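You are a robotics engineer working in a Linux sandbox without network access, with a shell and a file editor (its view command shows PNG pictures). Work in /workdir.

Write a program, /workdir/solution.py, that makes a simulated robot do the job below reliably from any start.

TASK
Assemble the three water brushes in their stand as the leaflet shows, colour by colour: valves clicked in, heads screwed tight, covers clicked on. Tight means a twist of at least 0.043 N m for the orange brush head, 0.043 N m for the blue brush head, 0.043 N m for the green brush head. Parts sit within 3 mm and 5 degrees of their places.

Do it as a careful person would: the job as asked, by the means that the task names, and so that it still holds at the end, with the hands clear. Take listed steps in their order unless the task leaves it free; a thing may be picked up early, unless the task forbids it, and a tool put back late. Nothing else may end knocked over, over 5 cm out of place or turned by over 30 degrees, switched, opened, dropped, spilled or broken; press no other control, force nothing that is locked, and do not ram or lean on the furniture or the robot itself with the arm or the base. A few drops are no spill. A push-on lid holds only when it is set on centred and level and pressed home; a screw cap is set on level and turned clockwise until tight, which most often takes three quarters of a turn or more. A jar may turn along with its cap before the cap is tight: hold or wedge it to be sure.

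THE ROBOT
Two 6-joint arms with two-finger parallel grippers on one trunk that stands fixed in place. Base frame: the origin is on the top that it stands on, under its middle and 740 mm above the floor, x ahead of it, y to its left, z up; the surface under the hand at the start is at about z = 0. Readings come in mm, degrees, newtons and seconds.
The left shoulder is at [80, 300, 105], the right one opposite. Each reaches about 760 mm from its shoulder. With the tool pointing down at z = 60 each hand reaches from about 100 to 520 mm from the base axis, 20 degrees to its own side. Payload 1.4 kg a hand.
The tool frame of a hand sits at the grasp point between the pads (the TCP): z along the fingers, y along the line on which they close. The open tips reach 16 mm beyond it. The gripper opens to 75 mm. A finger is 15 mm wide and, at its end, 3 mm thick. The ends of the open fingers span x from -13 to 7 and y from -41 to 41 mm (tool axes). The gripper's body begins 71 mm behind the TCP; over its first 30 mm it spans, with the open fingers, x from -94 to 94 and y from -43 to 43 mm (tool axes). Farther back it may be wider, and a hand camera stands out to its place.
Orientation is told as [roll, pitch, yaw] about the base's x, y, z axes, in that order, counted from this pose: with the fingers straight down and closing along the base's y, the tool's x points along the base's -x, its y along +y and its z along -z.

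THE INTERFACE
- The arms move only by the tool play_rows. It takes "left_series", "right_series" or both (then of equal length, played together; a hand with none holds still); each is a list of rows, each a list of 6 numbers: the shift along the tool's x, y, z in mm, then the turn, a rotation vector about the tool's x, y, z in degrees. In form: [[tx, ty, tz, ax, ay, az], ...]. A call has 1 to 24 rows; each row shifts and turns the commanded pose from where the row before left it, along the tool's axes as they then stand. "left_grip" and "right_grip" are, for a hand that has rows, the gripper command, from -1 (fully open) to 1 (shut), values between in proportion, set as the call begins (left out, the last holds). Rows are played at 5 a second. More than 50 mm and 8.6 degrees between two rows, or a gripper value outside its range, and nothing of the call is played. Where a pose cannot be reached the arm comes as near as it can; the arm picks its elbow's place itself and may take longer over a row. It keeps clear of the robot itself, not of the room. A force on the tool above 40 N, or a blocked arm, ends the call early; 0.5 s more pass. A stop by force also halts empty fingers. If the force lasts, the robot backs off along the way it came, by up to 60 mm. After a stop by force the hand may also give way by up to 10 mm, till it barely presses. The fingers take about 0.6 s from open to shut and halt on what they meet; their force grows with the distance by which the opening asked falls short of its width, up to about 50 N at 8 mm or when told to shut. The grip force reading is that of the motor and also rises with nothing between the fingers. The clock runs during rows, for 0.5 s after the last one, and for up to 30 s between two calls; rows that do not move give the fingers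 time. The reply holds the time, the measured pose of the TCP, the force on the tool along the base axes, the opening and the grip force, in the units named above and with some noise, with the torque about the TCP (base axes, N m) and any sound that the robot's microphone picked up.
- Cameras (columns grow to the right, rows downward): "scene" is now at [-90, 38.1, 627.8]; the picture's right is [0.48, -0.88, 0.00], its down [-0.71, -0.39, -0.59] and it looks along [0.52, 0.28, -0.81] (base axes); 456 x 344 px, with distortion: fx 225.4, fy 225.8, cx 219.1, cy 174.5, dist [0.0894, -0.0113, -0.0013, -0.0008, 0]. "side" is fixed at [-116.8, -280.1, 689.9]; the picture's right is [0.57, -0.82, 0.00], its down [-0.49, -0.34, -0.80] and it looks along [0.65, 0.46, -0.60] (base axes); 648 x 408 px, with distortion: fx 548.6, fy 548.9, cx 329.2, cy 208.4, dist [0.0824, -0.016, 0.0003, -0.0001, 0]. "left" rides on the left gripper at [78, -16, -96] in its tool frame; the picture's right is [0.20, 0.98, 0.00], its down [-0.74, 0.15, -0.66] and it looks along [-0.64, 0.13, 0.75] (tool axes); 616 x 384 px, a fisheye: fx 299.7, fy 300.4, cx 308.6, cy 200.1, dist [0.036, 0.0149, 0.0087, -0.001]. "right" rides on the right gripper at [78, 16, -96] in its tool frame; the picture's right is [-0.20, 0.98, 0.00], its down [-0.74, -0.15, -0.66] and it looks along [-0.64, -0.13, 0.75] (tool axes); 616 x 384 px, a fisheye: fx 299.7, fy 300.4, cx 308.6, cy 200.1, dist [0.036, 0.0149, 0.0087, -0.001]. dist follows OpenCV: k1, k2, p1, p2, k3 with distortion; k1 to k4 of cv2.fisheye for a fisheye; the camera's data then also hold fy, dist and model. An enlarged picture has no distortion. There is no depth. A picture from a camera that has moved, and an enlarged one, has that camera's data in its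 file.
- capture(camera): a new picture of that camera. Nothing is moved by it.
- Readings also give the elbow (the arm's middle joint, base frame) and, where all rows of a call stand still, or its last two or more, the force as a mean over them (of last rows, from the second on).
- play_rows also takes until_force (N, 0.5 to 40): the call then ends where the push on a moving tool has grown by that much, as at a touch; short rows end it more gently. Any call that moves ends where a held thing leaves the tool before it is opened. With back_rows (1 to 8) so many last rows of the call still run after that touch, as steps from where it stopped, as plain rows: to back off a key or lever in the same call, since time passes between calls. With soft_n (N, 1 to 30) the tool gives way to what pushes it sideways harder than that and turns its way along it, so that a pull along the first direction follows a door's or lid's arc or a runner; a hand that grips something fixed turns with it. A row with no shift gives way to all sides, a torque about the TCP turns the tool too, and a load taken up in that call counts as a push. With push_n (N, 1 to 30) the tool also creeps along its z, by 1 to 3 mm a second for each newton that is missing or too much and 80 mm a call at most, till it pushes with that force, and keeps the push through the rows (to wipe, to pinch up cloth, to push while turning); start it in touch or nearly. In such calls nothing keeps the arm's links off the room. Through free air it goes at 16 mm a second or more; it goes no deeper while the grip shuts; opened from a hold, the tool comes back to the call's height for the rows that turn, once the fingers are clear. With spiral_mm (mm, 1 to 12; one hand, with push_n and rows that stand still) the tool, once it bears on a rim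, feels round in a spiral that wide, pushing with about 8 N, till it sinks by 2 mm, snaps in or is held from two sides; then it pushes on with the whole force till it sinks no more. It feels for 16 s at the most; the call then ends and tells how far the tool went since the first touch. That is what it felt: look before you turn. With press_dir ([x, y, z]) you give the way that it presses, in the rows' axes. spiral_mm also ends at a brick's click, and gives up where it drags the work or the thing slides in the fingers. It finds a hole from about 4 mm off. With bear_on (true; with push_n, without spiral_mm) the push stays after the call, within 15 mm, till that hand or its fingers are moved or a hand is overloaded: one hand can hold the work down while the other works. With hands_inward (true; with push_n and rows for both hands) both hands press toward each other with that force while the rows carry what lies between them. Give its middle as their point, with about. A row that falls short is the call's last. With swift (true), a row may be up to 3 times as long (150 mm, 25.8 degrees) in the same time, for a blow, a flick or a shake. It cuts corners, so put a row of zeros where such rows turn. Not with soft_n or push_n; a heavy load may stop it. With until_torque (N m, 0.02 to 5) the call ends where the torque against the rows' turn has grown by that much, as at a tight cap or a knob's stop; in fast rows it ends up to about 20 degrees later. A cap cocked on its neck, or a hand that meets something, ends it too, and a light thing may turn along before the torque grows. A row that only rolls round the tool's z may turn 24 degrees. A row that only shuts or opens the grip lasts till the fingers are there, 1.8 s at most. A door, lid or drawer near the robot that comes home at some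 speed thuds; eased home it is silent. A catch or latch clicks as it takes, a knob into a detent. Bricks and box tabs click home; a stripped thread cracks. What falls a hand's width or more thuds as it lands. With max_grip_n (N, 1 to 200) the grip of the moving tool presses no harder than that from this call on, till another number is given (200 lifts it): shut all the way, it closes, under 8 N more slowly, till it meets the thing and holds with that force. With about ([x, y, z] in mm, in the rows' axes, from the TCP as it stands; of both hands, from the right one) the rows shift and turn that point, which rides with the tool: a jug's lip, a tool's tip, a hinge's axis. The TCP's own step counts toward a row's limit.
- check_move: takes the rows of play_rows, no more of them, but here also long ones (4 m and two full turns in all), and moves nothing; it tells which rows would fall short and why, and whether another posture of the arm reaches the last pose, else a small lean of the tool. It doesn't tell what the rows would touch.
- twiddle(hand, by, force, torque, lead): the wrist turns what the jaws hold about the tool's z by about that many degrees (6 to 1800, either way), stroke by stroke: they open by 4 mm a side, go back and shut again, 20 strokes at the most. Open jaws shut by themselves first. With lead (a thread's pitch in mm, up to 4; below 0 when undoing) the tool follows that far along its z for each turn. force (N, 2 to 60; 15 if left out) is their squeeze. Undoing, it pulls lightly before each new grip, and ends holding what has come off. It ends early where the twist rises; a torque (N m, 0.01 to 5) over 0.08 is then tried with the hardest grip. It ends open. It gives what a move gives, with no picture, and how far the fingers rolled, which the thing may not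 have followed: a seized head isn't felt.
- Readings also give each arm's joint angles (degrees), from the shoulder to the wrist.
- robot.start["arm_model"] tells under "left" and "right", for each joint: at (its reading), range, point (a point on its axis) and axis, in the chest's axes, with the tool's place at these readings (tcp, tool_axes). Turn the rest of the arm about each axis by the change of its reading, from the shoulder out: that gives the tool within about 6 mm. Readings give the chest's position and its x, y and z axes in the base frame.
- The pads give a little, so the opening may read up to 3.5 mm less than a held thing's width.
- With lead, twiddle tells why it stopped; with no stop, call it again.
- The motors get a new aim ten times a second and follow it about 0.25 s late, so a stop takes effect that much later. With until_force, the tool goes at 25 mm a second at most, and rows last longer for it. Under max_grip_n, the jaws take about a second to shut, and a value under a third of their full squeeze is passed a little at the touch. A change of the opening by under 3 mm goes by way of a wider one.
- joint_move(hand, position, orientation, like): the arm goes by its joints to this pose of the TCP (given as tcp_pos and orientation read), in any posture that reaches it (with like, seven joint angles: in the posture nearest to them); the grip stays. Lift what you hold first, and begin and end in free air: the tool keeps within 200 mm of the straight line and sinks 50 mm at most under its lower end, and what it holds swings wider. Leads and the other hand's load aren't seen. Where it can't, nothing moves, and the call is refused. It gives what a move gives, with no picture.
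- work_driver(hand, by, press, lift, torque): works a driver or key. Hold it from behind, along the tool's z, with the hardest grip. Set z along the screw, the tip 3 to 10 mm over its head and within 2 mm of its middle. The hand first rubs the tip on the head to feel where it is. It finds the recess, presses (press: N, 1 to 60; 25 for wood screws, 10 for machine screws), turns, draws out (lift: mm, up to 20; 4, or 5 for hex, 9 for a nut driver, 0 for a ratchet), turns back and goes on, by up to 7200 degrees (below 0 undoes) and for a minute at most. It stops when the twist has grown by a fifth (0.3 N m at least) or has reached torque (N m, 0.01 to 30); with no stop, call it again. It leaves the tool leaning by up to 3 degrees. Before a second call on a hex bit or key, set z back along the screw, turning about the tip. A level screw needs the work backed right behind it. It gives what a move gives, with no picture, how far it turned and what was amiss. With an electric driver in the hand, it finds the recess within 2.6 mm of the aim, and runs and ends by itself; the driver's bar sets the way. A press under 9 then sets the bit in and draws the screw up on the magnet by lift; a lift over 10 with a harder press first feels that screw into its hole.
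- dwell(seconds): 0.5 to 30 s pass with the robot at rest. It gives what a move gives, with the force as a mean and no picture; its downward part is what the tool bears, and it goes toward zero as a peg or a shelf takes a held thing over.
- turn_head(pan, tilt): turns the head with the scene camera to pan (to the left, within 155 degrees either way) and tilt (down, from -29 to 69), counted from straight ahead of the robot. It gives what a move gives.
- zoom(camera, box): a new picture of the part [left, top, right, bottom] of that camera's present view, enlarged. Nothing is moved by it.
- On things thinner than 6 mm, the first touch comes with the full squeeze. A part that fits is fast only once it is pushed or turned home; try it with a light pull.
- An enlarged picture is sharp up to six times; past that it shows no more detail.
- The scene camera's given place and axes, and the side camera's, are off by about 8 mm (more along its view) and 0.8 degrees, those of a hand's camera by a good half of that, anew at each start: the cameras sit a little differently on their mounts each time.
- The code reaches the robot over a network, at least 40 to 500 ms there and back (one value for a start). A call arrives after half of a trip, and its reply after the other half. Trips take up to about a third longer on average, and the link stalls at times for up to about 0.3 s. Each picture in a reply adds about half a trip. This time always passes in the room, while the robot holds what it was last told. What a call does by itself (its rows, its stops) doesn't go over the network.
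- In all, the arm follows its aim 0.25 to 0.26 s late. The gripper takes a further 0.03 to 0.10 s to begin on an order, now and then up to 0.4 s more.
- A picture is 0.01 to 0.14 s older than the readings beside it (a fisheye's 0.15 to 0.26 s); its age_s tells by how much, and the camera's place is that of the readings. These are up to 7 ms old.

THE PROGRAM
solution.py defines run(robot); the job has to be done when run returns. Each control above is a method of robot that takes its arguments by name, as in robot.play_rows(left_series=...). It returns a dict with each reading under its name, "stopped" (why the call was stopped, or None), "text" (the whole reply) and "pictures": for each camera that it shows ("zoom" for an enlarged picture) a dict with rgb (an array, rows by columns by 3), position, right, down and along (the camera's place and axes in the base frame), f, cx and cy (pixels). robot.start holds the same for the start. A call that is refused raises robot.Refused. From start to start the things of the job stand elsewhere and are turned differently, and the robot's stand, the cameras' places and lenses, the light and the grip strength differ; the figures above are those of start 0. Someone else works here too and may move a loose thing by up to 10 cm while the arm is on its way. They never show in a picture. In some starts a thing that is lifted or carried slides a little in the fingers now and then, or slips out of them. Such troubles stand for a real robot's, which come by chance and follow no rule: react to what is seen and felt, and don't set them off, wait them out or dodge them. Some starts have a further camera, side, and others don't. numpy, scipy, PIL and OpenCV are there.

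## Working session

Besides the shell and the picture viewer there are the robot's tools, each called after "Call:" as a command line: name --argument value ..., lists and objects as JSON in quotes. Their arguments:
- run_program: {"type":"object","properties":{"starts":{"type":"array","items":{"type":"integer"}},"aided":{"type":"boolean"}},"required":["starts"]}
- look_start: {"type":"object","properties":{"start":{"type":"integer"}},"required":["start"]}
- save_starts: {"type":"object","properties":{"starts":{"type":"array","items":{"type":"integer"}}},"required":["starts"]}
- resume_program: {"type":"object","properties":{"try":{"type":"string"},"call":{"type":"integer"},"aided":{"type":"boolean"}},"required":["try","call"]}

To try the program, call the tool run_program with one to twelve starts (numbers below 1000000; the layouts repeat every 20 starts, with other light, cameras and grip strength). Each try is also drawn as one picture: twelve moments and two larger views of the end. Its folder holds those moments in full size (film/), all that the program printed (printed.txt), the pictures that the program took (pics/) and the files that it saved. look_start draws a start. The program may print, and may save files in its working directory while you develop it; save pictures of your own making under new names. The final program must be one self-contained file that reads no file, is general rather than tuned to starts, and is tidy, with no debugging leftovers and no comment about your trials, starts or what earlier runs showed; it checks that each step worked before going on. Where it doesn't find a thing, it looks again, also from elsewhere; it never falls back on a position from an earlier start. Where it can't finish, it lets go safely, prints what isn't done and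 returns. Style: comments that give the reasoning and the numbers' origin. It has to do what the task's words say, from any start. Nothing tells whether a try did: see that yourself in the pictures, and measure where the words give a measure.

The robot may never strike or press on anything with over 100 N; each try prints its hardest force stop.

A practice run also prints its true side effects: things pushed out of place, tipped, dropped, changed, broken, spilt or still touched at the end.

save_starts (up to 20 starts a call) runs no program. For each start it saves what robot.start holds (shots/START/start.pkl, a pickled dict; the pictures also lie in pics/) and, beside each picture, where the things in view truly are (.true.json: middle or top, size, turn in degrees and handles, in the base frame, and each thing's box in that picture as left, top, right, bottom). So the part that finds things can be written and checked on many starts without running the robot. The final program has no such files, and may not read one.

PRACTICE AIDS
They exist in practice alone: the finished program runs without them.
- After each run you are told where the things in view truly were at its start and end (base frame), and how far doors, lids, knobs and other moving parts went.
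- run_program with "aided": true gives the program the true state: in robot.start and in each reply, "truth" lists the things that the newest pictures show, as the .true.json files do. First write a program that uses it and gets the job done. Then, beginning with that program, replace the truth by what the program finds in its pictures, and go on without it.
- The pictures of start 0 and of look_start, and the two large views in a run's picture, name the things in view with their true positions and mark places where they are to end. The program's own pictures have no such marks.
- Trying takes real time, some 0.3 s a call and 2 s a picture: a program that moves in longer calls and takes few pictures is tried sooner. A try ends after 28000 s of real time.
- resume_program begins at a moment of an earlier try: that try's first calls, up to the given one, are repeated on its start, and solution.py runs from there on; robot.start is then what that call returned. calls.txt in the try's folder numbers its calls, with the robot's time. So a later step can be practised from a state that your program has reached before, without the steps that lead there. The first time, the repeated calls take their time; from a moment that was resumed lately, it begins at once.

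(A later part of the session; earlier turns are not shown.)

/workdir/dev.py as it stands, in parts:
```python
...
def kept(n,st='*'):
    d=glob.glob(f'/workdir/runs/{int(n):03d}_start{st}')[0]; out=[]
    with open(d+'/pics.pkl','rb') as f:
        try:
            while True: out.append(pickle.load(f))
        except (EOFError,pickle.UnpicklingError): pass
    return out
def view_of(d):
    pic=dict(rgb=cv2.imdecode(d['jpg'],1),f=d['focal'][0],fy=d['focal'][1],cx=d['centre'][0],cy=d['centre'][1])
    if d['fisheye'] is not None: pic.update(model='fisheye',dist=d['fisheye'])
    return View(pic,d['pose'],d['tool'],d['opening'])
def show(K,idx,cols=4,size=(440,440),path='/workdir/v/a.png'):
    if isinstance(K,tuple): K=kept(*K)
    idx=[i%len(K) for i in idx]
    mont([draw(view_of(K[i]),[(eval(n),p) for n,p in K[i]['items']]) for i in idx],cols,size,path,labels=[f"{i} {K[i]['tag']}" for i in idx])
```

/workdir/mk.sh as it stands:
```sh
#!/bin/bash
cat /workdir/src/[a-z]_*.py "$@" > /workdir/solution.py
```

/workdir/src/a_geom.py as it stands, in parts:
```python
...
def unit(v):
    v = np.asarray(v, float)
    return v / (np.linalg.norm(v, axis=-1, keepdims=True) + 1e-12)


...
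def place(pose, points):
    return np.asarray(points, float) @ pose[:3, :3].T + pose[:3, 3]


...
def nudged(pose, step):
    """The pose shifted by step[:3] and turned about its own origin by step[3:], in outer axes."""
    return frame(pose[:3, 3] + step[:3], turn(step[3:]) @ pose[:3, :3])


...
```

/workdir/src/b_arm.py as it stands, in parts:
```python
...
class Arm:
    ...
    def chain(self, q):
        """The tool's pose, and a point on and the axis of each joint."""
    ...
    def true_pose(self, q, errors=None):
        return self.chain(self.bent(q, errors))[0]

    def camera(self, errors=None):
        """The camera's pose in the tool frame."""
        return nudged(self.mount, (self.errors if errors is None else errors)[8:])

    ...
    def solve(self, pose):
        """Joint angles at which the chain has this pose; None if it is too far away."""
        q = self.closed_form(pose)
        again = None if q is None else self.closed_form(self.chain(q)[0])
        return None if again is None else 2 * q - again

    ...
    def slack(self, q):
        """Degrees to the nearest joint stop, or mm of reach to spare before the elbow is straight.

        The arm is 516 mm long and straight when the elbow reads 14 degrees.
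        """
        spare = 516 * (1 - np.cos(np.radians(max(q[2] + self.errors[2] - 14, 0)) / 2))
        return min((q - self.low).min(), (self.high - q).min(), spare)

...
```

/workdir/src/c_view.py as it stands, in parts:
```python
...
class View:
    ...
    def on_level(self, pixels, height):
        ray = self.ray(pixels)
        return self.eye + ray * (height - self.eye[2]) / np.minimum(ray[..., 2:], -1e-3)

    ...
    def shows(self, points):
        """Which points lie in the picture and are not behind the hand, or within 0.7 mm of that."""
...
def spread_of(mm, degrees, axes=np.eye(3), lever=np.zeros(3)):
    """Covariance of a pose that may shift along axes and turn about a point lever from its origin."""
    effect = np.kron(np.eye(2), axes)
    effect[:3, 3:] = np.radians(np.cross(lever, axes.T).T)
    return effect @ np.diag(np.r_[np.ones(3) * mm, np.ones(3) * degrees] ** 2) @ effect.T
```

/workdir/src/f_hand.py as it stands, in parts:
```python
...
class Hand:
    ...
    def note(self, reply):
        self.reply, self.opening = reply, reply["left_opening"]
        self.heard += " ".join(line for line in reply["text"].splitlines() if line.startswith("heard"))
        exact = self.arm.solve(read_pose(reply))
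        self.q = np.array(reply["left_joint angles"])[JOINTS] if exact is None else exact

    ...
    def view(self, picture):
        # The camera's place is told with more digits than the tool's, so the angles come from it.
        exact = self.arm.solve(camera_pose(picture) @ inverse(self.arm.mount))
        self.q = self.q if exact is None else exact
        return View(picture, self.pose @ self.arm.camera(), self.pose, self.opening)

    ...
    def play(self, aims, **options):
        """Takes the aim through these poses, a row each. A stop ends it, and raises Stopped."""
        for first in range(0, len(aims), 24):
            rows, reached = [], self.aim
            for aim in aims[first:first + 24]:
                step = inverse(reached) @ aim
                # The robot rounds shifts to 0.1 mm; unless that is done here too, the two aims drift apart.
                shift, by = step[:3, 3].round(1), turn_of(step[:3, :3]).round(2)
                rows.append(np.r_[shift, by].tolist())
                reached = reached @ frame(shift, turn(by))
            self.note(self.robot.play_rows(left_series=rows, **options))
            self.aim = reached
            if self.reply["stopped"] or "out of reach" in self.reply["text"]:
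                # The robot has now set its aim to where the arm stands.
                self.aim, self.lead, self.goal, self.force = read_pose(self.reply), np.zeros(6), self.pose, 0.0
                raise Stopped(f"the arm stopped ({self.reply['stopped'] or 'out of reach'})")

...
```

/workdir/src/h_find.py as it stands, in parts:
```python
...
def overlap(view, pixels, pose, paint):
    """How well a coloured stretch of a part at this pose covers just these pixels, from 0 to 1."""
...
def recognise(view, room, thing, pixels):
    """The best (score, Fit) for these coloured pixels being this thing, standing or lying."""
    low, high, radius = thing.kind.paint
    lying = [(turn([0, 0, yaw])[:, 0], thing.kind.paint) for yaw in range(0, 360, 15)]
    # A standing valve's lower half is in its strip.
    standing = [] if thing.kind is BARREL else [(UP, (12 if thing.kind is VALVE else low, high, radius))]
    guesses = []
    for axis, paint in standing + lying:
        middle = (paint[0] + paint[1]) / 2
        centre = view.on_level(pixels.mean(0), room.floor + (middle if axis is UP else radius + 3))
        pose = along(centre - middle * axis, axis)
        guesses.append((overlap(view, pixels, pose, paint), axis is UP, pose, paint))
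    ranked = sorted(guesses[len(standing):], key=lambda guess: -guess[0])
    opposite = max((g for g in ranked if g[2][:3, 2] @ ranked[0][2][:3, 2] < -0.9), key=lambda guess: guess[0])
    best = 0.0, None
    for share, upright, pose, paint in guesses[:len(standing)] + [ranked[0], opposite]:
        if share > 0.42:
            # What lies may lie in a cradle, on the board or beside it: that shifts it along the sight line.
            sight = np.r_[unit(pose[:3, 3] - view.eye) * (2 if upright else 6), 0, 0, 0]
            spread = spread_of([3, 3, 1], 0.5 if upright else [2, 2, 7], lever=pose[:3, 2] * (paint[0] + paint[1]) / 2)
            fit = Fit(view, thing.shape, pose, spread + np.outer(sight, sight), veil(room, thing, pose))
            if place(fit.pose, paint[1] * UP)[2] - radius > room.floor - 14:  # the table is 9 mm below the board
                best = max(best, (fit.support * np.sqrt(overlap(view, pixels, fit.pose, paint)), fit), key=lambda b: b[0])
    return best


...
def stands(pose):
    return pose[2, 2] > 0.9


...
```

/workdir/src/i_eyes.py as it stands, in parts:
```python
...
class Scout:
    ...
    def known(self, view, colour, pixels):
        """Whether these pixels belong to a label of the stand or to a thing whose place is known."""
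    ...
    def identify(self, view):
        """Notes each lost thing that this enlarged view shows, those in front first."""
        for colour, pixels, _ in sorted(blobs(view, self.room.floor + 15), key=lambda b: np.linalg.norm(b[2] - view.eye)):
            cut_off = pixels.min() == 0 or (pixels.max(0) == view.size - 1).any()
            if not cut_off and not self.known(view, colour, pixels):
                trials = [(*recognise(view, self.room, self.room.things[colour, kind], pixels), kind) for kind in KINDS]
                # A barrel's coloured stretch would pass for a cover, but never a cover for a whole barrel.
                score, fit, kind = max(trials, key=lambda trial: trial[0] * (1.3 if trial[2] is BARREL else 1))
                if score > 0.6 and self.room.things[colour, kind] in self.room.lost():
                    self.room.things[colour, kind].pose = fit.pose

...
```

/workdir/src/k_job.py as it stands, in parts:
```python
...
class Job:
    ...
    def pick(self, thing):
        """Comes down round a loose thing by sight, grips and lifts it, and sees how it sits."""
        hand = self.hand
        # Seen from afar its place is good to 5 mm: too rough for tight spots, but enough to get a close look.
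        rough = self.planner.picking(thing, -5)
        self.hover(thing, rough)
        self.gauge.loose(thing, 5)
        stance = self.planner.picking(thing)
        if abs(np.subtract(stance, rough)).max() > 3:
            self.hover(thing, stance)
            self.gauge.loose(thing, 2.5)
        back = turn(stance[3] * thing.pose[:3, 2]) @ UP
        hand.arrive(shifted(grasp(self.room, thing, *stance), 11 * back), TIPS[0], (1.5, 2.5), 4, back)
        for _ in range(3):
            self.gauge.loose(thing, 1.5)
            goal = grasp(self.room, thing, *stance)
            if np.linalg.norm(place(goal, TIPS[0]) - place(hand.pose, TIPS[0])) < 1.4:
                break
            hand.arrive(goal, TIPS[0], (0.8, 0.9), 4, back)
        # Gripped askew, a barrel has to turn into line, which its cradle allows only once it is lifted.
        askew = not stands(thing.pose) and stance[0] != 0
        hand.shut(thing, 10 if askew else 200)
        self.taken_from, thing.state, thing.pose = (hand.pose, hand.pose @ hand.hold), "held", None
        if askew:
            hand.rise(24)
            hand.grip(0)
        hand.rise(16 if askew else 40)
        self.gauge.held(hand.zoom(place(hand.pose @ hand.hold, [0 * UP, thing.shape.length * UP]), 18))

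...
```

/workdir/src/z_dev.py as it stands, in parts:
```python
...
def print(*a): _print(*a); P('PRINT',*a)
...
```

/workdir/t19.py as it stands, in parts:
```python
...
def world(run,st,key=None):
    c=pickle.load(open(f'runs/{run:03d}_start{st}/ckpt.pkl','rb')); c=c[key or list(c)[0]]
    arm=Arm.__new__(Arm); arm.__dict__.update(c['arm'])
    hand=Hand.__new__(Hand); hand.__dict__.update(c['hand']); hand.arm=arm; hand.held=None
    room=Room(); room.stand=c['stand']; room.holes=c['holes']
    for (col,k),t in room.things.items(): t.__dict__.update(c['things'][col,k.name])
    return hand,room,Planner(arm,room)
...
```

```bash
cd /workdir && sed -i 's/askew = not stands(thing.pose) and stance\[0\] != 0/askew = not stands(thing.pose) and abs(stance[0]) > 4/' src/k_job.py && sed -n 1,110p runs/047_start4/log.txt | grep -B3 -A3 "HEADS\['orange" | cut -c1-150; python - <<'E'
from t19 import *
for run,sts in ((47,range(2,10)),):
  for st in sts:
    hand,room,pl=world(run,st)
    print(st,[str(t) for t in room.things.values() if t.pose is None or (t.kind is not BARREL)!=stands(t.pose)])
E
```

```text
   fit recognise VALVE.shape 0.89 at [339.3 131.7   6.2] axis [0. 0. 1.] moved [-0.7 -1.3 -0.7]
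   fit recognise HEADS['green'] 0.85 at [272.9 130.5   4.9] axis [ 0. -0.  1.] moved [-0.6 -1.4 -2.1]
pic 13 find_parts
   fit recognise HEADS['orange'] 0.89 at [175.1 179.6  18. ] axis [0.94 0.33 0.01] moved [ 5.1 -0.5 -0.2]
   fit recognise COVER.shape 0.85 at [207.3 130.2   5.3] axis [-0. -0.  1.] moved [ 2.2  0.8 -1.7]
pic 14 find_parts
   fit recognise VALVE.shape 0.82 at [338.3 252.8   6. ] axis [-0. -0.  1.] moved [-0.7 -0.2 -1. ]
   . 37 101.7  [315.1 231.5 166.4] lead [-4. -1.  1.] F [1.2, -0.1, -0.5] g 75.0 
pic 15 go_and_see
pic 16 find_parts
   fit recognise HEADS['orange'] 0.82 at [273.5 251.9   7. ] axis [ 0.01 -0.    1.  ] moved [0.1 0.1 0. ]
   fit recognise HEADS['blue'] 0.80 at [273.6 191.5   6.3] axis [ 0.01 -0.    1.  ] moved [ 1.3  0.5 -0.7]
   fit recognise COVER.shape 0.87 at [208.5 251.6   7.7] axis [-0. -0.  1.] moved [-2.2 -1.4  0.7]
pic 17 find_parts
--
pic 18 go_and_see
pic 19 find_parts
   fit recognise COVER.shape 0.88 at [209.6 192.4   6.4] axis [0.01 0.   1.  ] moved [-5.9 -7.5 -0.6]
   fit recognise HEADS['orange'] 0.91 at [275.4 253.8   5.2] axis [0. 0. 1.] moved [ 2.1  1.8 -1.8]
pic 20 find_parts
   fit recognise HEADS['orange'] 0.90 at [275.4 253.9   5. ] axis [0. 0. 1.] moved [ 1.7  1.4 -2. ]
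pic 21 find_parts
   fit recognise BARREL.shape 0.78 at [646.8 133.8  23.6] axis [ 0.99  0.01 -0.1 ] moved [ 3.4 -1.1  6.1]
   fit recognise BARREL.shape 0.85 at [781.3 134.9  16.3] axis [-1.   -0.01  0.01] moved [-3.5  0.1 -1.2]
2 []
3 []
4 ['orange head']
5 []
6 []
7 []
8 []
9 ['orange cover']
```

```bash
cd /workdir && python -c "
from dev import *
K=kept(47,4); K9=kept(47,9)
print([(i,k['tag']) for i,k in enumerate(K9[:20])])
show([K[13],K[19]]+[k for k in K9[:20] if k['tag'].startswith('find_parts') and k['items']],range(8),4,(440,440))"; sed -n 1,85p runs/047_start9/log.txt | grep "recognise\|^pic.*find_parts" | cut -c1-130
```

```text
[(0, 'seat_camera'), (1, 'go_and_see 0.26 0.48 0.44 0.29 1.00 0.65 0.32 0.45 0.43 0.53 0.46 0.40 0.48 1.00 0.69 1.00 0.37 0.69 0.38 0.43'), (2, 'go_and_see 1.00'), (3, 'go_and_see 0.97'), (4, 'go_and_see 1.00'), (5, 'go_and_see 0.97'), (6, 'go_and_see 1.00'), (7, 'go_and_see 0.99'), (8, 'go_and_see 1.00'), (9, 'go_and_see'), (10, 'find_parts 0.91 0.92'), (11, 'find_parts 0.72 0.76 0.73 0.86'), (12, 'find_parts'), (13, 'find_parts 0.92'), (14, 'find_parts 0.87'), (15, 'go_and_see'), (16, 'find_parts 0.80 0.82 0.90'), (17, 'find_parts 0.85'), (18, 'go_and_see'), (19, 'find_parts 0.88 0.84 0.88 0.74 0.76')]
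pic 10 find_parts
   fit recognise VALVE.shape 0.91 at [354.3 128.    4.6] axis [0. 0. 1.] moved [-0.5 -1.3 -0.8]
   fit recognise HEADS['green'] 0.92 at [287.8 127.3   3.1] axis [ 0. -0.  1.] moved [-1.  -1.4 -2.4]
pic 11 find_parts
   fit recognise COVER.shape 0.72 at [221.8 188.3   3.5] axis [-0. -0.  1.] moved [ 8.4  3.2 -2. ]
   fit recognise COVER.shape 0.76 at [187.  177.   16.6] axis [0.95 0.31 0.01] moved [ 8.8  1.7 -0.4]
   fit recognise COVER.shape 0.73 at [227.7 190.1  16. ] axis [-0.95 -0.31 -0.01] moved [ 3.1  2.4 -1. ]
   fit recognise COVER.shape 0.86 at [222.2 127.5   3.3] axis [-0. -0.  1.] moved [ 2.2  0.9 -2.2]
pic 12 find_parts
pic 13 find_parts
   fit recognise VALVE.shape 0.92 at [354.2 249.    4.2] axis [ 0. -0.  1.] moved [-0.8 -0.  -1.3]
pic 14 find_parts
   fit recognise BARREL.shape 0.87 at [793.8 248.3  16.8] axis [-1.    0.    0.01] moved [-4.7 -0.1  0.8]
pic 16 find_parts
   fit recognise HEADS['orange'] 0.80 at [291.3 248.5   4.7] axis [-0.01  0.    1.  ] moved [ 2.2 -1.1 -0.8]
   fit recognise HEADS['blue'] 0.82 at [290.7 188.5   5.1] axis [ 0. -0.  1.] moved [ 0.3  0.2 -0.4]
   fit recognise VALVE.shape 0.90 at [356.2 188.2   3.9] axis [0. 0. 1.] moved [ 1.1 -0.8 -1.6]
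pic 17 find_parts
   fit recognise COVER.shape 0.85 at [225.3 248.9   6. ] axis [-0. -0.  1.] moved [4.4 1.4 0.6]
pic 19 find_parts
   fit recognise BARREL.shape 0.88 at [789.4 127.6  10.3] axis [-1.    0.    0.02] moved [ 5.4 -0.7 -5.7]
   fit recognise BARREL.shape 0.84 at [646.6 185.6  22.1] axis [ 0.99  0.02 -0.1 ] moved [ 5.2 -1.6  6.1]
   fit recognise BARREL.shape 0.88 at [787.4 187.3  11.5] axis [-1.    0.    0.02] moved [ 4.7  0.2 -4.4]
   fit recognise COVER.shape 0.74 at [690.4 185.9  17.1] axis [ 1.    0.   -0.06] moved [ 4.9 -1.   0.2]
   fit recognise COVER.shape 0.76 at [738.1 186.4  13.1] axis [-0.99 -0.    0.1 ] moved [ 4.5 -0.6 -3.9]
```

View /workdir/v/a.png

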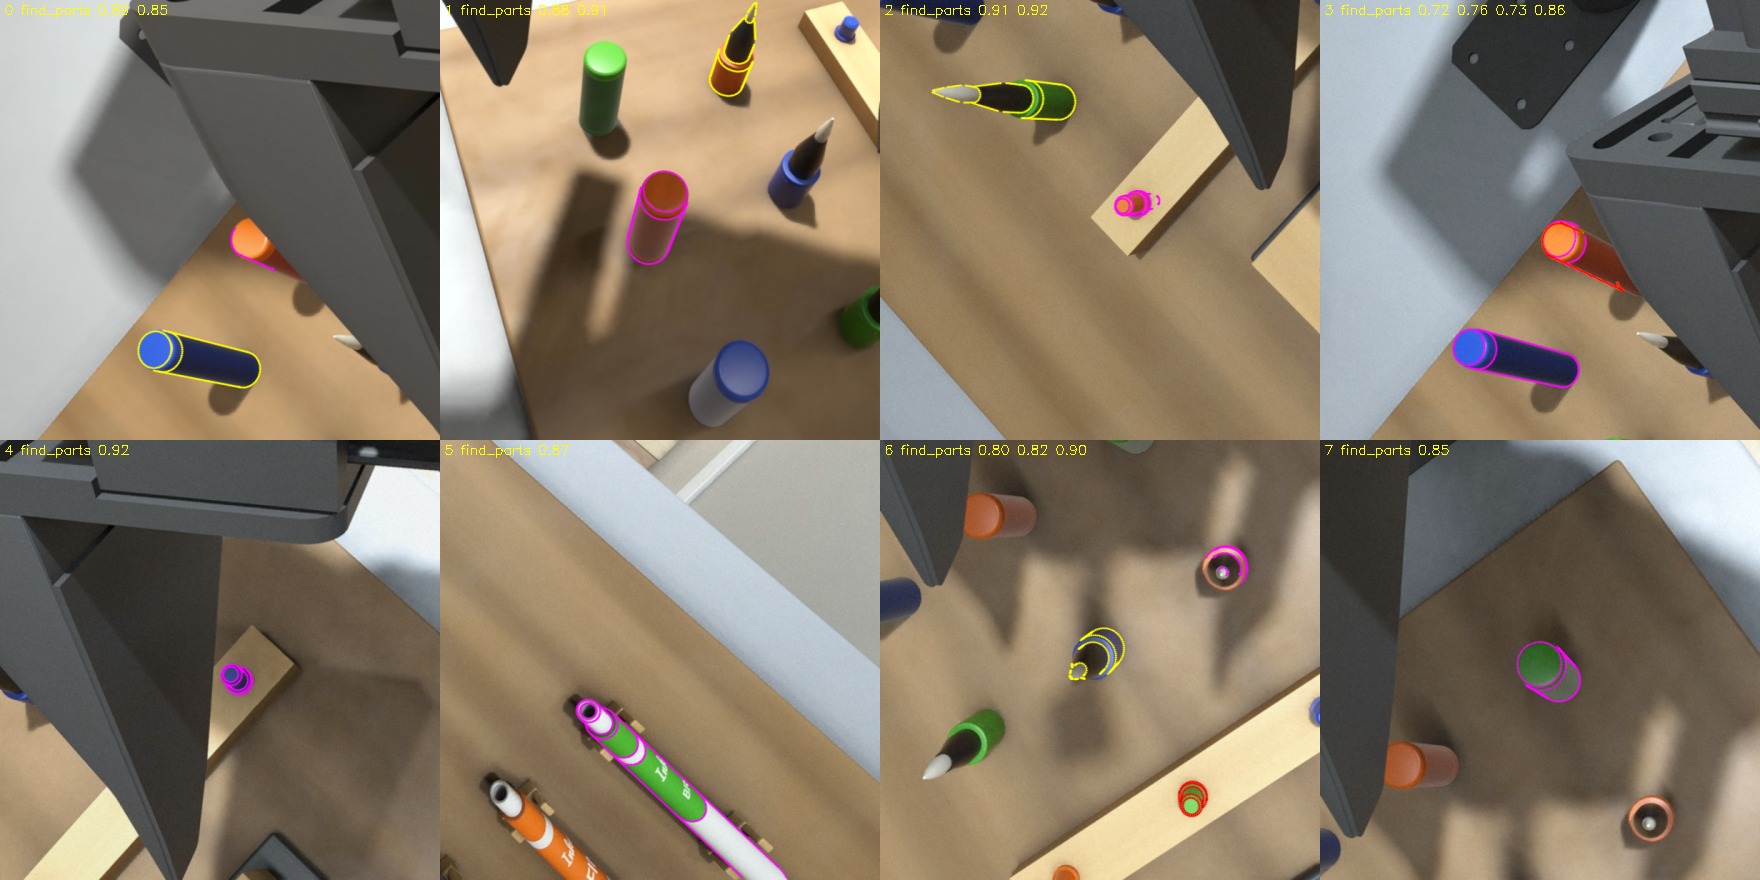

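```bash
cd /workdir && python - <<'E'
def sub(f,a,b,n=1):
    s=open('/workdir/src/'+f).read(); assert s.count(a)>=1,(f,a); open('/workdir/src/'+f,'w').write(s.replace(a,b) if n==0 else s.replace(a,b,n))
sub('i_eyes.py','''            cut_off = pixels.min() == 0 or (pixels.max(0) == view.size - 1).any()
            if not cut_off and not self.known(view, colour, pixels):''','''            # What a finger or the picture's edge cuts off could pass for something else.
            rim = cv2.convexHull(pixels)[:, 0]
            rim = view.on_level(rim + 6 * unit(rim - pixels.mean(0)), self.room.floor + 15)
            if view.shows(rim).all() and not self.known(view, colour, pixels):''')
sub('h_find.py','''                best = max(best, (fit.support * np.sqrt(overlap(view, pixels, fit.pose, paint)), fit), key=lambda b: b[0])''','''                # From aslant, standing and lying can look alike; then standing is the likelier.
                score = fit.support * np.sqrt(overlap(view, pixels, fit.pose, paint)) * (1.08 if upright else 1)
                best = max(best, (score, fit), key=lambda option: option[0])''')
E
cat lim.py; ./mk.sh lim.py
```

```text
LIMIT=260
```

Call:
run_program --starts '[9]'

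```text
start 9: the program ran to its end; ended at 261 s after 100 calls; force stops 0; side effects: brushes barrel orange is still touched; picture: runs/050_start9/film.png
truly, at the start (base frame, mm): orange brush barrel middle [721.0, 189.0, 22.0], turned 90.0 degrees; blue brush barrel middle [721.0, 129.0, 22.0], turned 90.0 degrees; green brush barrel middle [721.0, 249.0, 22.0], turned 90.0 degrees; orange brush valve middle [335.0, 130.0, 22.0], turned 180.0 degrees; orange brush head middle [270.0, 250.0, 39.0], turned 180.0 degrees; orange bristle cover middle [205.0, 190.0, 33.0], turned 180.0 degrees; blue brush valve middle [335.0, 250.0, 22.0], turned 180.0 degrees; blue brush head middle [270.0, 190.0, 40.0], turned 180.0 degrees; blue bristle cover middle [205.0, 130.0, 33.0], turned 180.0 degrees; green brush valve middle [335.0, 190.0, 22.0], turned 180.0 degrees; green brush head middle [270.0, 130.0, 42.0], turned 180.0 degrees; green bristle cover middle [205.0, 250.0, 33.0], turned 180.0 degrees; water brush stand middle [485.0, 180.0, 29.0], turned 180.0 degrees; water brush leaflet middle [520.0, -157.0, 133.0], turned -176.0 degrees; brush project board middle [485.0, 160.0, 12.0], turned 180.0 degrees
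truly, at the end (base frame, mm): orange brush barrel middle [550.0, 179.0, 69.0], turned 18.0 degrees; blue brush barrel middle [721.0, 129.0, 22.0], turned 90.0 degrees; green brush barrel middle [721.0, 249.0, 22.0], turned 90.0 degrees; orange brush valve middle [335.0, 130.0, 22.0], turned 180.0 degrees; orange brush head middle [270.0, 250.0, 39.0], turned 180.0 degrees; orange bristle cover middle [205.0, 190.0, 33.0], turned 180.0 degrees; blue brush valve middle [335.0, 250.0, 22.0], turned 180.0 degrees; blue brush head middle [270.0, 190.0, 40.0], turned 180.0 degrees; blue bristle cover middle [205.0, 130.0, 33.0], turned 180.0 degrees; green brush valve middle [335.0, 190.0, 22.0], turned 180.0 degrees; green brush head middle [270.0, 130.0, 42.0], turned 180.0 degrees; green bristle cover middle [205.0, 250.0, 33.0], turned 180.0 degrees; water brush stand middle [485.0, 180.0, 29.0], turned 180.0 degrees; brush project board middle [485.0, 160.0, 12.0], turned 180.0 degrees; water brush leaflet middle [520.0, -157.0, 133.0], turned -176.0 degrees
orange barrel: the arm does not reach there
orange barrel: the fingers stand at 17 mm, not on it
dev time limit
```

```bash
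cd /workdir && cat > lg.sh <<'E'
#!/bin/bash
# lg.sh rundir from_pattern lines
awk -v p="$2" '$0~p{f=1} f' /workdir/runs/$1/log.txt | grep -v "^pic" | sed -E 's/^   \. //; s/   fit //; s/\.shape//; s/ +/ /g; s/\[ /[/g; s/ F \[[^]]*\]//' | cut -c1-${4:-150} | head -${3:-60}
E
chmod +x lg.sh; ./lg.sh 050_start9 CHECKPOINT 100
```

```text
CHECKPOINT orange_barrel 46 t 114.7 cpu 15 real 94
>> pick orange barrel
>> picking orange barrel 
<< picking [20. 38. 0. 10.]
47 122.9 [173.4 186.6 160.6] lead [-0. 0. 1.] g 28.9 
48 128.5 [545. 155.2 159.4] lead [-375. 33. 9.] g 28.9 
49 131.3 [679.5 182.2 66.2] lead [-134. -26. 94.] g 28.9 
loose BARREL 0.90 at [795.7 189.9 20.4] axis [-1. -0.01 0. ] moved [8.6 4. 8.3]
>> picking orange barrel
<< picking [4. 52. 0. 30.]
51 135.5 [679.6 182.3 66.1] lead [3. 2. -1.] g 28.9 
52 139.5 [695. 194.4 64.3] lead [-13. -7. 0.] g 28.9 
loose BARREL 0.92 at [803.3 187.3 21.7] axis [-1. -0. 0.] moved [7.6 -2.6 1.4]
PRINT orange barrel: the arm does not reach there
>> recover orange barrel 
54 141.1 [695. 193.1 60.6] lead [-2. 1. -1.] g 28.9 
55 142.2 [695. 193.1 60.7] lead [-0. 0. 4.] g 28.9 
56 144.5 [696.5 192.9 103.5] lead [-3. 0. -38.] g 28.9 
>> pick orange barrel
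>> picking orange barrel 
<< picking [20. 38. 0. 10.]
57 148.4 [696.5 192.9 103.6] lead [0. 0. 3.] g 28.9 
58 152.1 [699. 186.3 73.3] lead [-1. 4. 33.] g 28.9 
loose BARREL 0.87 at [799.7 185.7 21.6] axis [-1. -0.01 0. ] moved [-3.6 -1.6 -0.1]
>> picking orange barrel
<< picking [20. 36. 0. 10.]
60 160.3 [694.4 185.9 45.1] lead [3. -1. 26.] g 28.9 
61 164.0 [694.6 184.6 41.4] lead [0. -0. -0.] g 28.9 
loose BARREL 0.88 at [795.6 186.2 20.2] axis [-1. -0.01 -0. ] moved [-4.1 0.5 -1.4]
63 167.9 [690.5 182.3 28.8] lead [4. 1. 9.] g 28.9 
loose BARREL 0.88 at [794.9 186.3 20.3] axis [-1. -0.01 -0. ] moved [-0.7 0. 0. ]
65 170.1 [690.5 182.7 27.6] lead [0. -1. -2.] g 16.9 
PRINT orange barrel: the fingers stand at 17 mm, not on it
>> recover orange barrel 
66 171.2 [690.5 182.8 27.5] lead [0. -1. -2.] g 16.9 
67 172.5 [689. 186.5 27.2] lead [2. -5. -3.] g 28.6 
68 174.8 [688.5 186. 67.7] lead [3. -5. -44.] g 28.9 
>> pick orange barrel
>> picking orange barrel 
<< picking [4. 52. 0. 30.]
69 179.9 [688.5 186.1 68.4] lead [1. -1. 11.] g 28.9 
70 184.3 [693.5 189.2 57.2] lead [-4. -1. 21.] g 28.9 
loose BARREL 0.93 at [803.1 189.9 22. ] axis [-1. -0.02 0. ] moved [8.2 3.7 1.7]
>> picking orange barrel
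<< picking [20. 34. 0. 20.]
72 189.8 [693.7 189.2 57.7] lead [-1. 0. -3.] g 28.9 
73 193.2 [697.4 186.7 63.1] lead [-5. 1. -5.] g 28.9 
loose BARREL 0.89 at [796. 187.9 20.4] axis [-1. -0.02 0. ] moved [-7. -2. -1.6]
75 197.8 [690.9 188.6 40.9] lead [7. -3. 26.] g 28.9 
loose BARREL 0.85 at [795.3 187.7 19.8] axis [-1. -0.02 -0. ] moved [-0.8 -0.3 -0.6]
77 201.8 [690.3 185.5 29. ] lead [1. 1. 7.] g 28.9 
78 205.7 [689.9 183.9 29.5] lead [0. -1. -4.] g 28.9 
loose BARREL 0.89 at [794.9 187.7 20. ] axis [-1. -0.02 -0. ] moved [-0.4 0. 0.2]
80 208.1 [690.3 184.2 29.1] lead [-0. -2. -3.] g 16.6 
81 210.1 [690.3 181.3 44.5] lead [-0. 0. -19.] g 14.7 
82 211.2 [690.5 180.2 46. ] lead [-0. 1. 4.] g 13.9 
83 212.5 [690.6 178. 53.1] lead [-0. 4. -4.] g 13.9 
held BARREL 0.97 at [794.8 189.9 27. ] axis [-0.98 -0.11 0.17] moved [0.6 0.9 -12.7]
 hold [-42. -19.5 98.2] ang 27.2 SLIP 12.8 mm 7.0 deg
>> set_on orange barrel
85 218.8 [613.9 191.3 104.9] lead [73. -15. -54.] g 13.8 
86 224.3 [567. 175. 180.6] lead [44. 20. -69.] g 13.8 
87 225.6 [564.4 172.7 167.5] lead [2. 1. 17.] g 13.8 
>> miss 
held BARREL 0.96 at [571.5 174.8 59. ] axis [-0.01 0.01 1. ] moved [1.5 -1. 0.1]
 hold [-41.9 -17.7 98.6] ang 27.1 
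base STAND 0.81 at [506.9 177.4 46.7] axis [0. 0. 1.] moved [0.9 -0.8 1.1]
<< miss [-0.32 -2.27 12.35]
89 229.7 [564.5 172.1 155.5] lead [-1. -0. 15.] g 13.7 
90 233.8 [564.7 172. 156.1] lead [0. -1. -1.] g 13.7 
>> miss 1.5
held BARREL 0.96 at [571.2 174.9 47.5] axis [0. 0. 1.] moved [0.4 -0.3 -0.1]
 hold [-41.9 -17.2 98.8] ang 27.0 
base STAND 0.83 at [507. 178.2 46.4] axis [0. 0. 1.] moved [0.2 1. -0.3]
<< miss [-0.79 -3.14 1.2 ]
92 238.3 [564.4 173.8 156.1] lead [1. -2. 2.] g 13.7 
93 242.2 [565.7 173.7 158.9] lead [-0. -0. -0.] g 13.7 
>> miss 1.5
held BARREL 0.97 at [572.5 176.7 50.6] axis [-0. 0. 1.] moved [0.3 -0.2 -0.1]
 hold [-41.9 -16.9 99. ] ang 27.0 
base STAND 0.81 at [507.4 179.5 46.6] axis [0. 0. 1.] moved [0.4 1.3 0.3]
<< miss [0.08 -2.79 4.12]
95 246.6 [565.1 176.1 157.1] lead [1. -2. 4.] g 13.7 
>> miss 1.5
held BARREL 0.96 at [571.8 178.9 48.8] axis [-0. 0. 1.] moved [0.2 -0.1 -0. ]
 hold [-42. -16.7 99. ] ang 27.0 
base STAND 0.88 at [507.1 179.3 46.5] axis [0. 0. 1.] moved [-0.3 -0.3 0. ]
<< miss [-0.36 -0.33 2.31]
97 249.8 [564.8 175.8 153.7] lead [1. -0. 7.] g 13.7 
 foot -0.9
>> wiggle 1.3 
98 255.3 [564.7 174.1 150.1] lead [-2. 0. -2.] g 13.7 
 foot -4.6
99 258.9 [563.9 175.8 122.9] lead [-2. -1. 26.] g 13.7 
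 foot -31.1
>> push_home orange barrel
PRINT dev time limit
END calls 100 pics [36] cpu 40 real 249
```

```bash
cd /workdir && python - <<'E'
def sub(f,a,b,n=1):
    s=open('/workdir/src/'+f).read(); assert s.count(a)>=1,(f,a); open('/workdir/src/'+f,'w').write(s.replace(a,b) if n==0 else s.replace(a,b,n))
sub('f_hand.py','''            self.note(self.robot.play_rows(left_series=rows, **options))
            self.aim = reached
''','''            reply = self.robot.play_rows(left_series=rows, **options)
            self.aim = reached
            self.note(reply)
''')
E
python -c "
from dev import *
K=kept(50,9); I=[i for i,k in enumerate(K) if k['tag'].startswith('loose')]
for i in I: print(i,K[i]['q'].round(1),K[i]['pose'][:3,3].round(0),K[i]['items'][0][1][:3,3].round(1))
show(K,[I[0],I[1],I[2],I[5]],2,(640,640))"
```

```text
22 [ 13.8  53.6  50.6  34.5 107.7  23.4] [563. 126.  77.] [795.7 189.9  20.4]
23 [ 3.3 65.3 29.8 44.9 70.5 18.7] [569. 187.  97.] [803.3 187.3  21.7]
24 [ 13.   61.3  35.   42.  107.6  22.6] [583. 129.  82.] [799.7 185.7  21.6]
25 [ 13.8  57.3  50.7  28.9 109.6  22.8] [579. 126.  46.] [795.6 186.2  20.2]
26 [ 14.1  56.6  54.8  25.5 109.7  23. ] [574. 124.  34.] [794.9 186.3  20.3]
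27 [ 3.7 65.  31.7 43.7 70.9 18.8] [568. 183.  91.] [803.1 189.9  22. ]
28 [ 11.5  54.4  52.1  28.6 103.1  28.8] [582. 127.  74.] [796.  187.9  20.4]
29 [ 11.6  52.6  60.8  21.2 103.5  29. ] [576. 128.  51.] [795.3 187.7  19.8]
30 [ 12.   53.2  62.2  19.4 103.6  29.3] [575. 124.  40.] [794.9 187.7  20. ]
```

View /workdir/v/a.png

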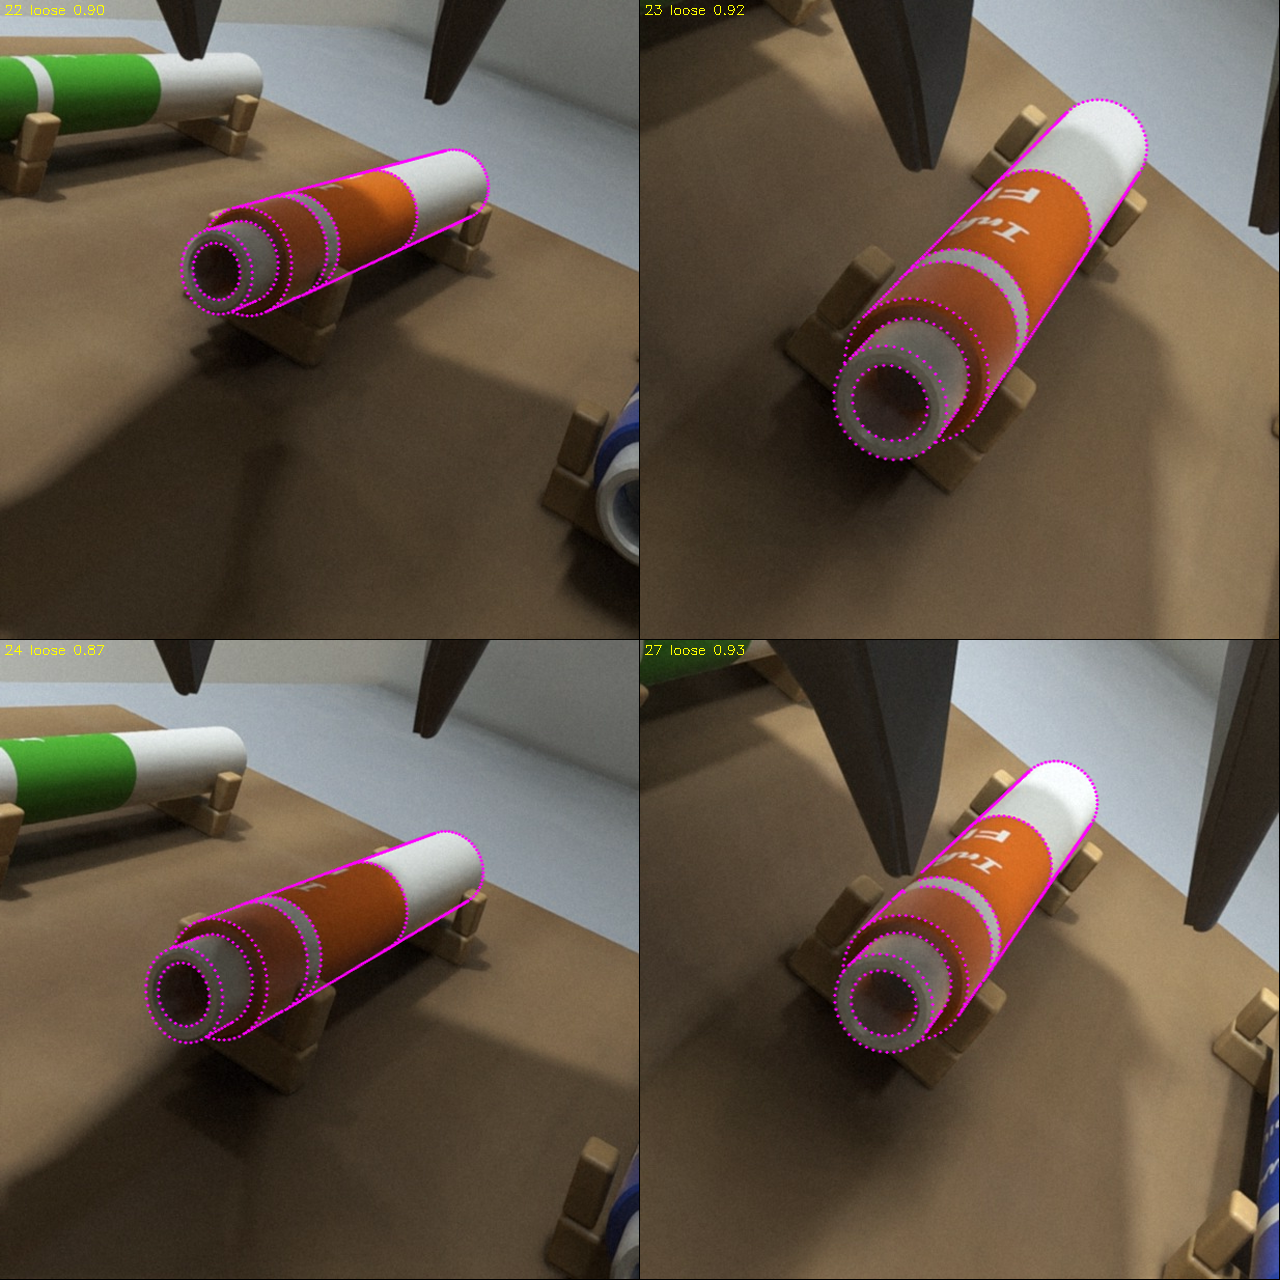

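```bash
cd /workdir && cat > t22.py <<'E'
from t19 import *
for run,st in ((50,9),(47,3),(47,4),(47,6)):
    hand,room,pl=world(run,st); arm=hand.arm
    print(st,arm.errors[:8]); print(arm.square.round(1),arm.wrist_link,arm.wrist_centre)
    for q3 in (60,50,40,35,30,25,20):
        q=np.array([3,90-q3*.75,q3,44,71,19.]); p=arm.chain(q)[0]; s=arm.solve(p)
        print(q3,None if s is None else (s-q,gap(arm.chain(s)[0],p)),arm.slack(q))
E
python t22.py | head -30; grep -o "left_joint angles[^]]*]" runs/050_start9/*.txt | head -3; ls runs/050_start9/pics | head -3
```

```text
9 [-0.   -0.55 -0.31 -4.99  1.19  6.85  0.02  0.13]
[[ 60.  300.   64.1]
 [ 80.  299.9 105. ]
 [ 79.9 300.  369.1]
 [325.  299.9 429. ]] 73.96343360994535 [ -43.99   -0.05 -166.37]
60 (array([-0., -0.,  0., -0., -0.,  0.]), array([-0., -0.,  0., -0., -0.,  0.])) 40.47989733622912
50 (array([-0., -0.,  0., -0., -0.,  0.]), array([-0., -0.,  0., -0., -0.,  0.])) 24.828501069623744
40 (array([-0., -0.,  0., -0., -0.,  0.]), array([-0., -0.,  0., -0., -0.,  0.])) 12.915216487338324
35 (array([-0., -0.,  0., -0., -0.,  0.]), array([-0., -0.,  0., -0., -0.,  0.])) 8.389831279492403
30 (array([-0., -0.,  0., -0., -0.,  0.]), array([-0.,  0.,  0., -0., -0.,  0.])) 4.8307108784819714
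25 (array([-0., -0.,  0., -0., -0.,  0.]), array([-0.,  0.,  0., -0., -0.,  0.])) 2.2446302722774094
20 (array([-0., -0.,  0., -0., -0.,  0.]), array([-0.,  0.,  0., -0., -0.,  0.])) 0.6365122122959757
3 [-0.   -0.39 -0.27  0.88 -0.45 -1.38  0.03  0.12]
[[ 59.9 300.1  64.1]
 [ 79.9 300.1 105. ]
 [ 79.9 300.1 369. ]
 [324.9 300.1 429. ]] 74.02213027048924 [ -43.93   -0.03 -166.26]
60 (array([ 0., -0.,  0., -0., -0.,  0.]), array([-0., -0., -0., -0., -0.,  0.])) 40.54026554769263
50 (array([ 0., -0.,  0., -0., -0.,  0.]), array([-0., -0., -0., -0., -0.,  0.])) 24.8761565335481
40 (array([ 0., -0.,  0., -0., -0.,  0.]), array([-0., -0., -0., -0., -0.,  0.])) 12.949796516867872
35 (array([ 0., -0.,  0., -0., -0.,  0.]), array([-0.,  0., -0., -0., -0.,  0.])) 8.417768594505688
30 (array([ 0., -0.,  0., -0., -0.,  0.]), array([-0.,  0., -0., -0., -0.,  0.])) 4.851952298711986
25 (array([ 0., -0.,  0., -0., -0.,  0.]), array([-0.,  0., -0., -0., -0.,  0.])) 2.259135363473521
20 (array([ 0., -0.,  0., -0., -0.,  0.]), array([-0.,  0., -0., -0., -0.,  0.])) 0.6442533631926111
4 [-0.   -0.43 -0.36 -1.08  1.81  0.97  0.02  0.11]
[[ 59.8 300.1  64.1]
 [ 79.8 300.1 105. ]
 [ 79.8 300.  369. ]
 [324.8 300.1 429. ]] 73.98986669705317 [ -44.     -0.04 -166.28]
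60 (array([-0.,  0., -0.,  0.,  0., -0.]), array([ 0.,  0., -0.,  0.,  0., -0.])) 40.38302544812698
000_left.json
000_left.png
000_right.json
```

```bash
cd /workdir && cat > t23.py <<'E'
from t19 import *
def study(run,st,verbose=True):
    hand,room,pl=world(run,st); arm=hand.arm; K=kept(run,st); obs=[]
    for k in K:
        tag=k['tag'].split()[0]
        if tag=='go_and_see' and k['items']:
            sup=[float(x) for x in k['tag'].split()[1:]]; n,p=k['items'][int(np.argmax(sup))]
            if max(sup)<.75: continue
            f=Fit(view_of(k),STAND,p,spread_of(3,1)); obs.append(('stand',k['q'],k['pose'],f.pose,f.spread))
        if tag in('loose','see_loose') and k['items'] and k['items'][0][0].startswith('BARREL') and float(k['tag'].split()[1])>.8 and k['items'][0][1][0,3]>750 and len(obs)<17:
            f=Fit(view_of(k),BARREL.shape,k['items'][0][1],spread_of(3,2)); obs.append(('barrel',k['q'],k['pose'],f.pose,f.spread))
    b0=[o for o in obs if o[0]=='barrel'][0][3]
    for name,d23 in (('tight',.6),('loose',6)):
        doubt=arm.doubt.copy(); doubt[1,1]=doubt[2,2]=d23**2
        trust=inverse(np.linalg.cholesky(doubt))
        for use_b in (0,1):
            def res(x,raw=False):
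                e=x[:14]; S=nudged(room.stand,np.r_[x[14:17],0,0,x[17]]); out=[]
                for kind,q,cam,seen,sp in obs:
                    T=cam@inverse(arm.true_pose(q,e)@arm.camera(e))
                    if kind=='stand':
                        g=gap(T@S,seen); W=inverse(np.linalg.cholesky(sp+spread_of(.5,.12,lever=cam[:3,3]-seen[:3,3])))
                        out.append(g[:3] if raw else W@g)
                    else:
                        g=place(T,b0[:3,3]+x[18:21]+[-95,0,0])-place(seen,95*UP); out.append(g if raw else g/.8*(1 if use_b else .01))
                return out if raw else np.concatenate(out+[trust@(e-arm.expected),x[14:]/50])
            r=least_squares(res,np.r_[arm.errors,np.zeros(7)],loss='soft_l1',f_scale=2)
            R=np.array(res(r.x,True)); nb=sum(o[0]=='stand' for o in obs)
            print(st,name,use_b,'cost %.0f'%r.cost,r.x[1:8],'stand',(room.stand[:3,3]+r.x[14:17]).round(0),'rms stand %.1f'%np.sqrt((R[:nb]**2).sum(1).mean()),'barrel dx',R[nb:,0].round(0) if verbose else '')
if __name__=='__main__':
    study(50,9)
    for st in (3,4,6,7,8): study(47,st,False)
E
python t23.py
```

```text
9 tight 0 cost 16 [-0.6  -0.29 -4.99  1.19  6.87  0.03  0.13] stand [506. 178.  46.] rms stand 1.4 barrel dx [ 1. -6. -2.  2.  2. -6.  1.  2.  2.]
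9 tight 1 cost 63 [-0.75 -1.42 -3.87  1.17  6.76  0.04  0.14] stand [505. 178.  51.] rms stand 1.7 barrel dx [ 1. -6. -2.  1.  1. -6.  1.  1.  1.]
9 loose 0 cost 15 [-0.87 -1.   -4.53  1.17  6.79  0.04  0.2 ] stand [505. 178.  48.] rms stand 1.5 barrel dx [ 2. -6. -2.  2.  2. -6.  1.  2.  2.]
9 loose 1 cost 57 [-0.93 -3.33 -2.95  1.14  6.67  0.06  0.32] stand [505. 178.  55.] rms stand 2.0 barrel dx [ 1. -5. -1.  1.  1. -5.  1.  0.  0.]
3 tight 0 cost 16 [-0.39 -0.27  0.87 -0.44 -1.39  0.03  0.12] stand [480. 179.  48.] rms stand 0.9 barrel dx 
3 tight 1 cost 23 [-0.35 -0.36  0.99 -0.45 -1.54  0.03  0.11] stand [480. 179.  48.] rms stand 0.9 barrel dx 
3 loose 0 cost 15 [-0.56 -1.05  1.26 -0.44 -1.38  0.05  0.2 ] stand [479. 179.  49.] rms stand 0.9 barrel dx 
3 loose 1 cost 22 [-0.49 -1.27  1.4  -0.44 -1.53  0.05  0.2 ] stand [480. 179.  50.] rms stand 0.9 barrel dx 
4 tight 0 cost 15 [-0.43 -0.37 -1.06  1.82  0.95  0.02  0.11] stand [490. 184.  47.] rms stand 0.9 barrel dx 
4 tight 1 cost 18 [-0.44 -0.39 -1.02  1.82  0.96  0.02  0.11] stand [490. 184.  47.] rms stand 0.9 barrel dx 
4 loose 0 cost 14 [-0.64 -1.43 -0.55  1.82  0.95  0.04  0.22] stand [490. 184.  49.] rms stand 0.9 barrel dx 
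4 loose 1 cost 17 [-0.65 -1.44 -0.54  1.82  0.97  0.05  0.22] stand [490. 184.  50.] rms stand 0.9 barrel dx 
6 tight 0 cost 15 [-0.39 -0.4   1.58  0.77 -1.15  0.01  0.13] stand [479. 183.  49.] rms stand 0.9 barrel dx 
6 tight 1 cost 15 [-0.4  -0.43  1.64  0.77 -1.15  0.01  0.13] stand [479. 183.  49.] rms stand 0.9 barrel dx 
6 loose 0 cost 14 [-0.57 -1.48  2.13  0.79 -1.14  0.03  0.23] stand [478. 183.  52.] rms stand 0.9 barrel dx 
6 loose 1 cost 14 [-0.59 -1.55  2.18  0.79 -1.15  0.03  0.23] stand [478. 183.  52.] rms stand 0.9 barrel dx 
7 tight 0 cost 20 [-0.38 -0.25  2.43  1.44  3.14  0.03  0.14] stand [476. 184.  48.] rms stand 1.1 barrel dx 
7 tight 1 cost 21 [-0.4  -0.37  2.63  1.44  3.13  0.03  0.13] stand [475. 184.  49.] rms stand 1.1 barrel dx 
7 loose 0 cost 20 [-0.54 -1.13  2.93  1.45  3.14  0.05  0.21] stand [475. 184.  50.] rms stand 1.1 barrel dx 
7 loose 1 cost 20 [-0.57 -1.51  3.24  1.45  3.13  0.05  0.22] stand [475. 184.  52.] rms stand 1.1 barrel dx 
8 tight 0 cost 17 [-0.24 -0.1  -1.52  3.19  0.08  0.02  0.15] stand [491. 189.  44.] rms stand 1.0 barrel dx 
8 tight 1 cost 18 [-0.26 -0.17 -1.41  3.19  0.08  0.02  0.15] stand [491. 189.  44.] rms stand 1.0 barrel dx 
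8 loose 0 cost 17 [-0.32 -0.35 -1.36  3.2   0.08  0.03  0.18] stand [491. 189.  44.] rms stand 1.0 barrel dx 
8 loose 1 cost 18 [-0.34 -0.59 -1.17  3.2   0.09  0.03  0.18] stand [491. 189.  45.] rms stand 1.0 barrel dx 
```

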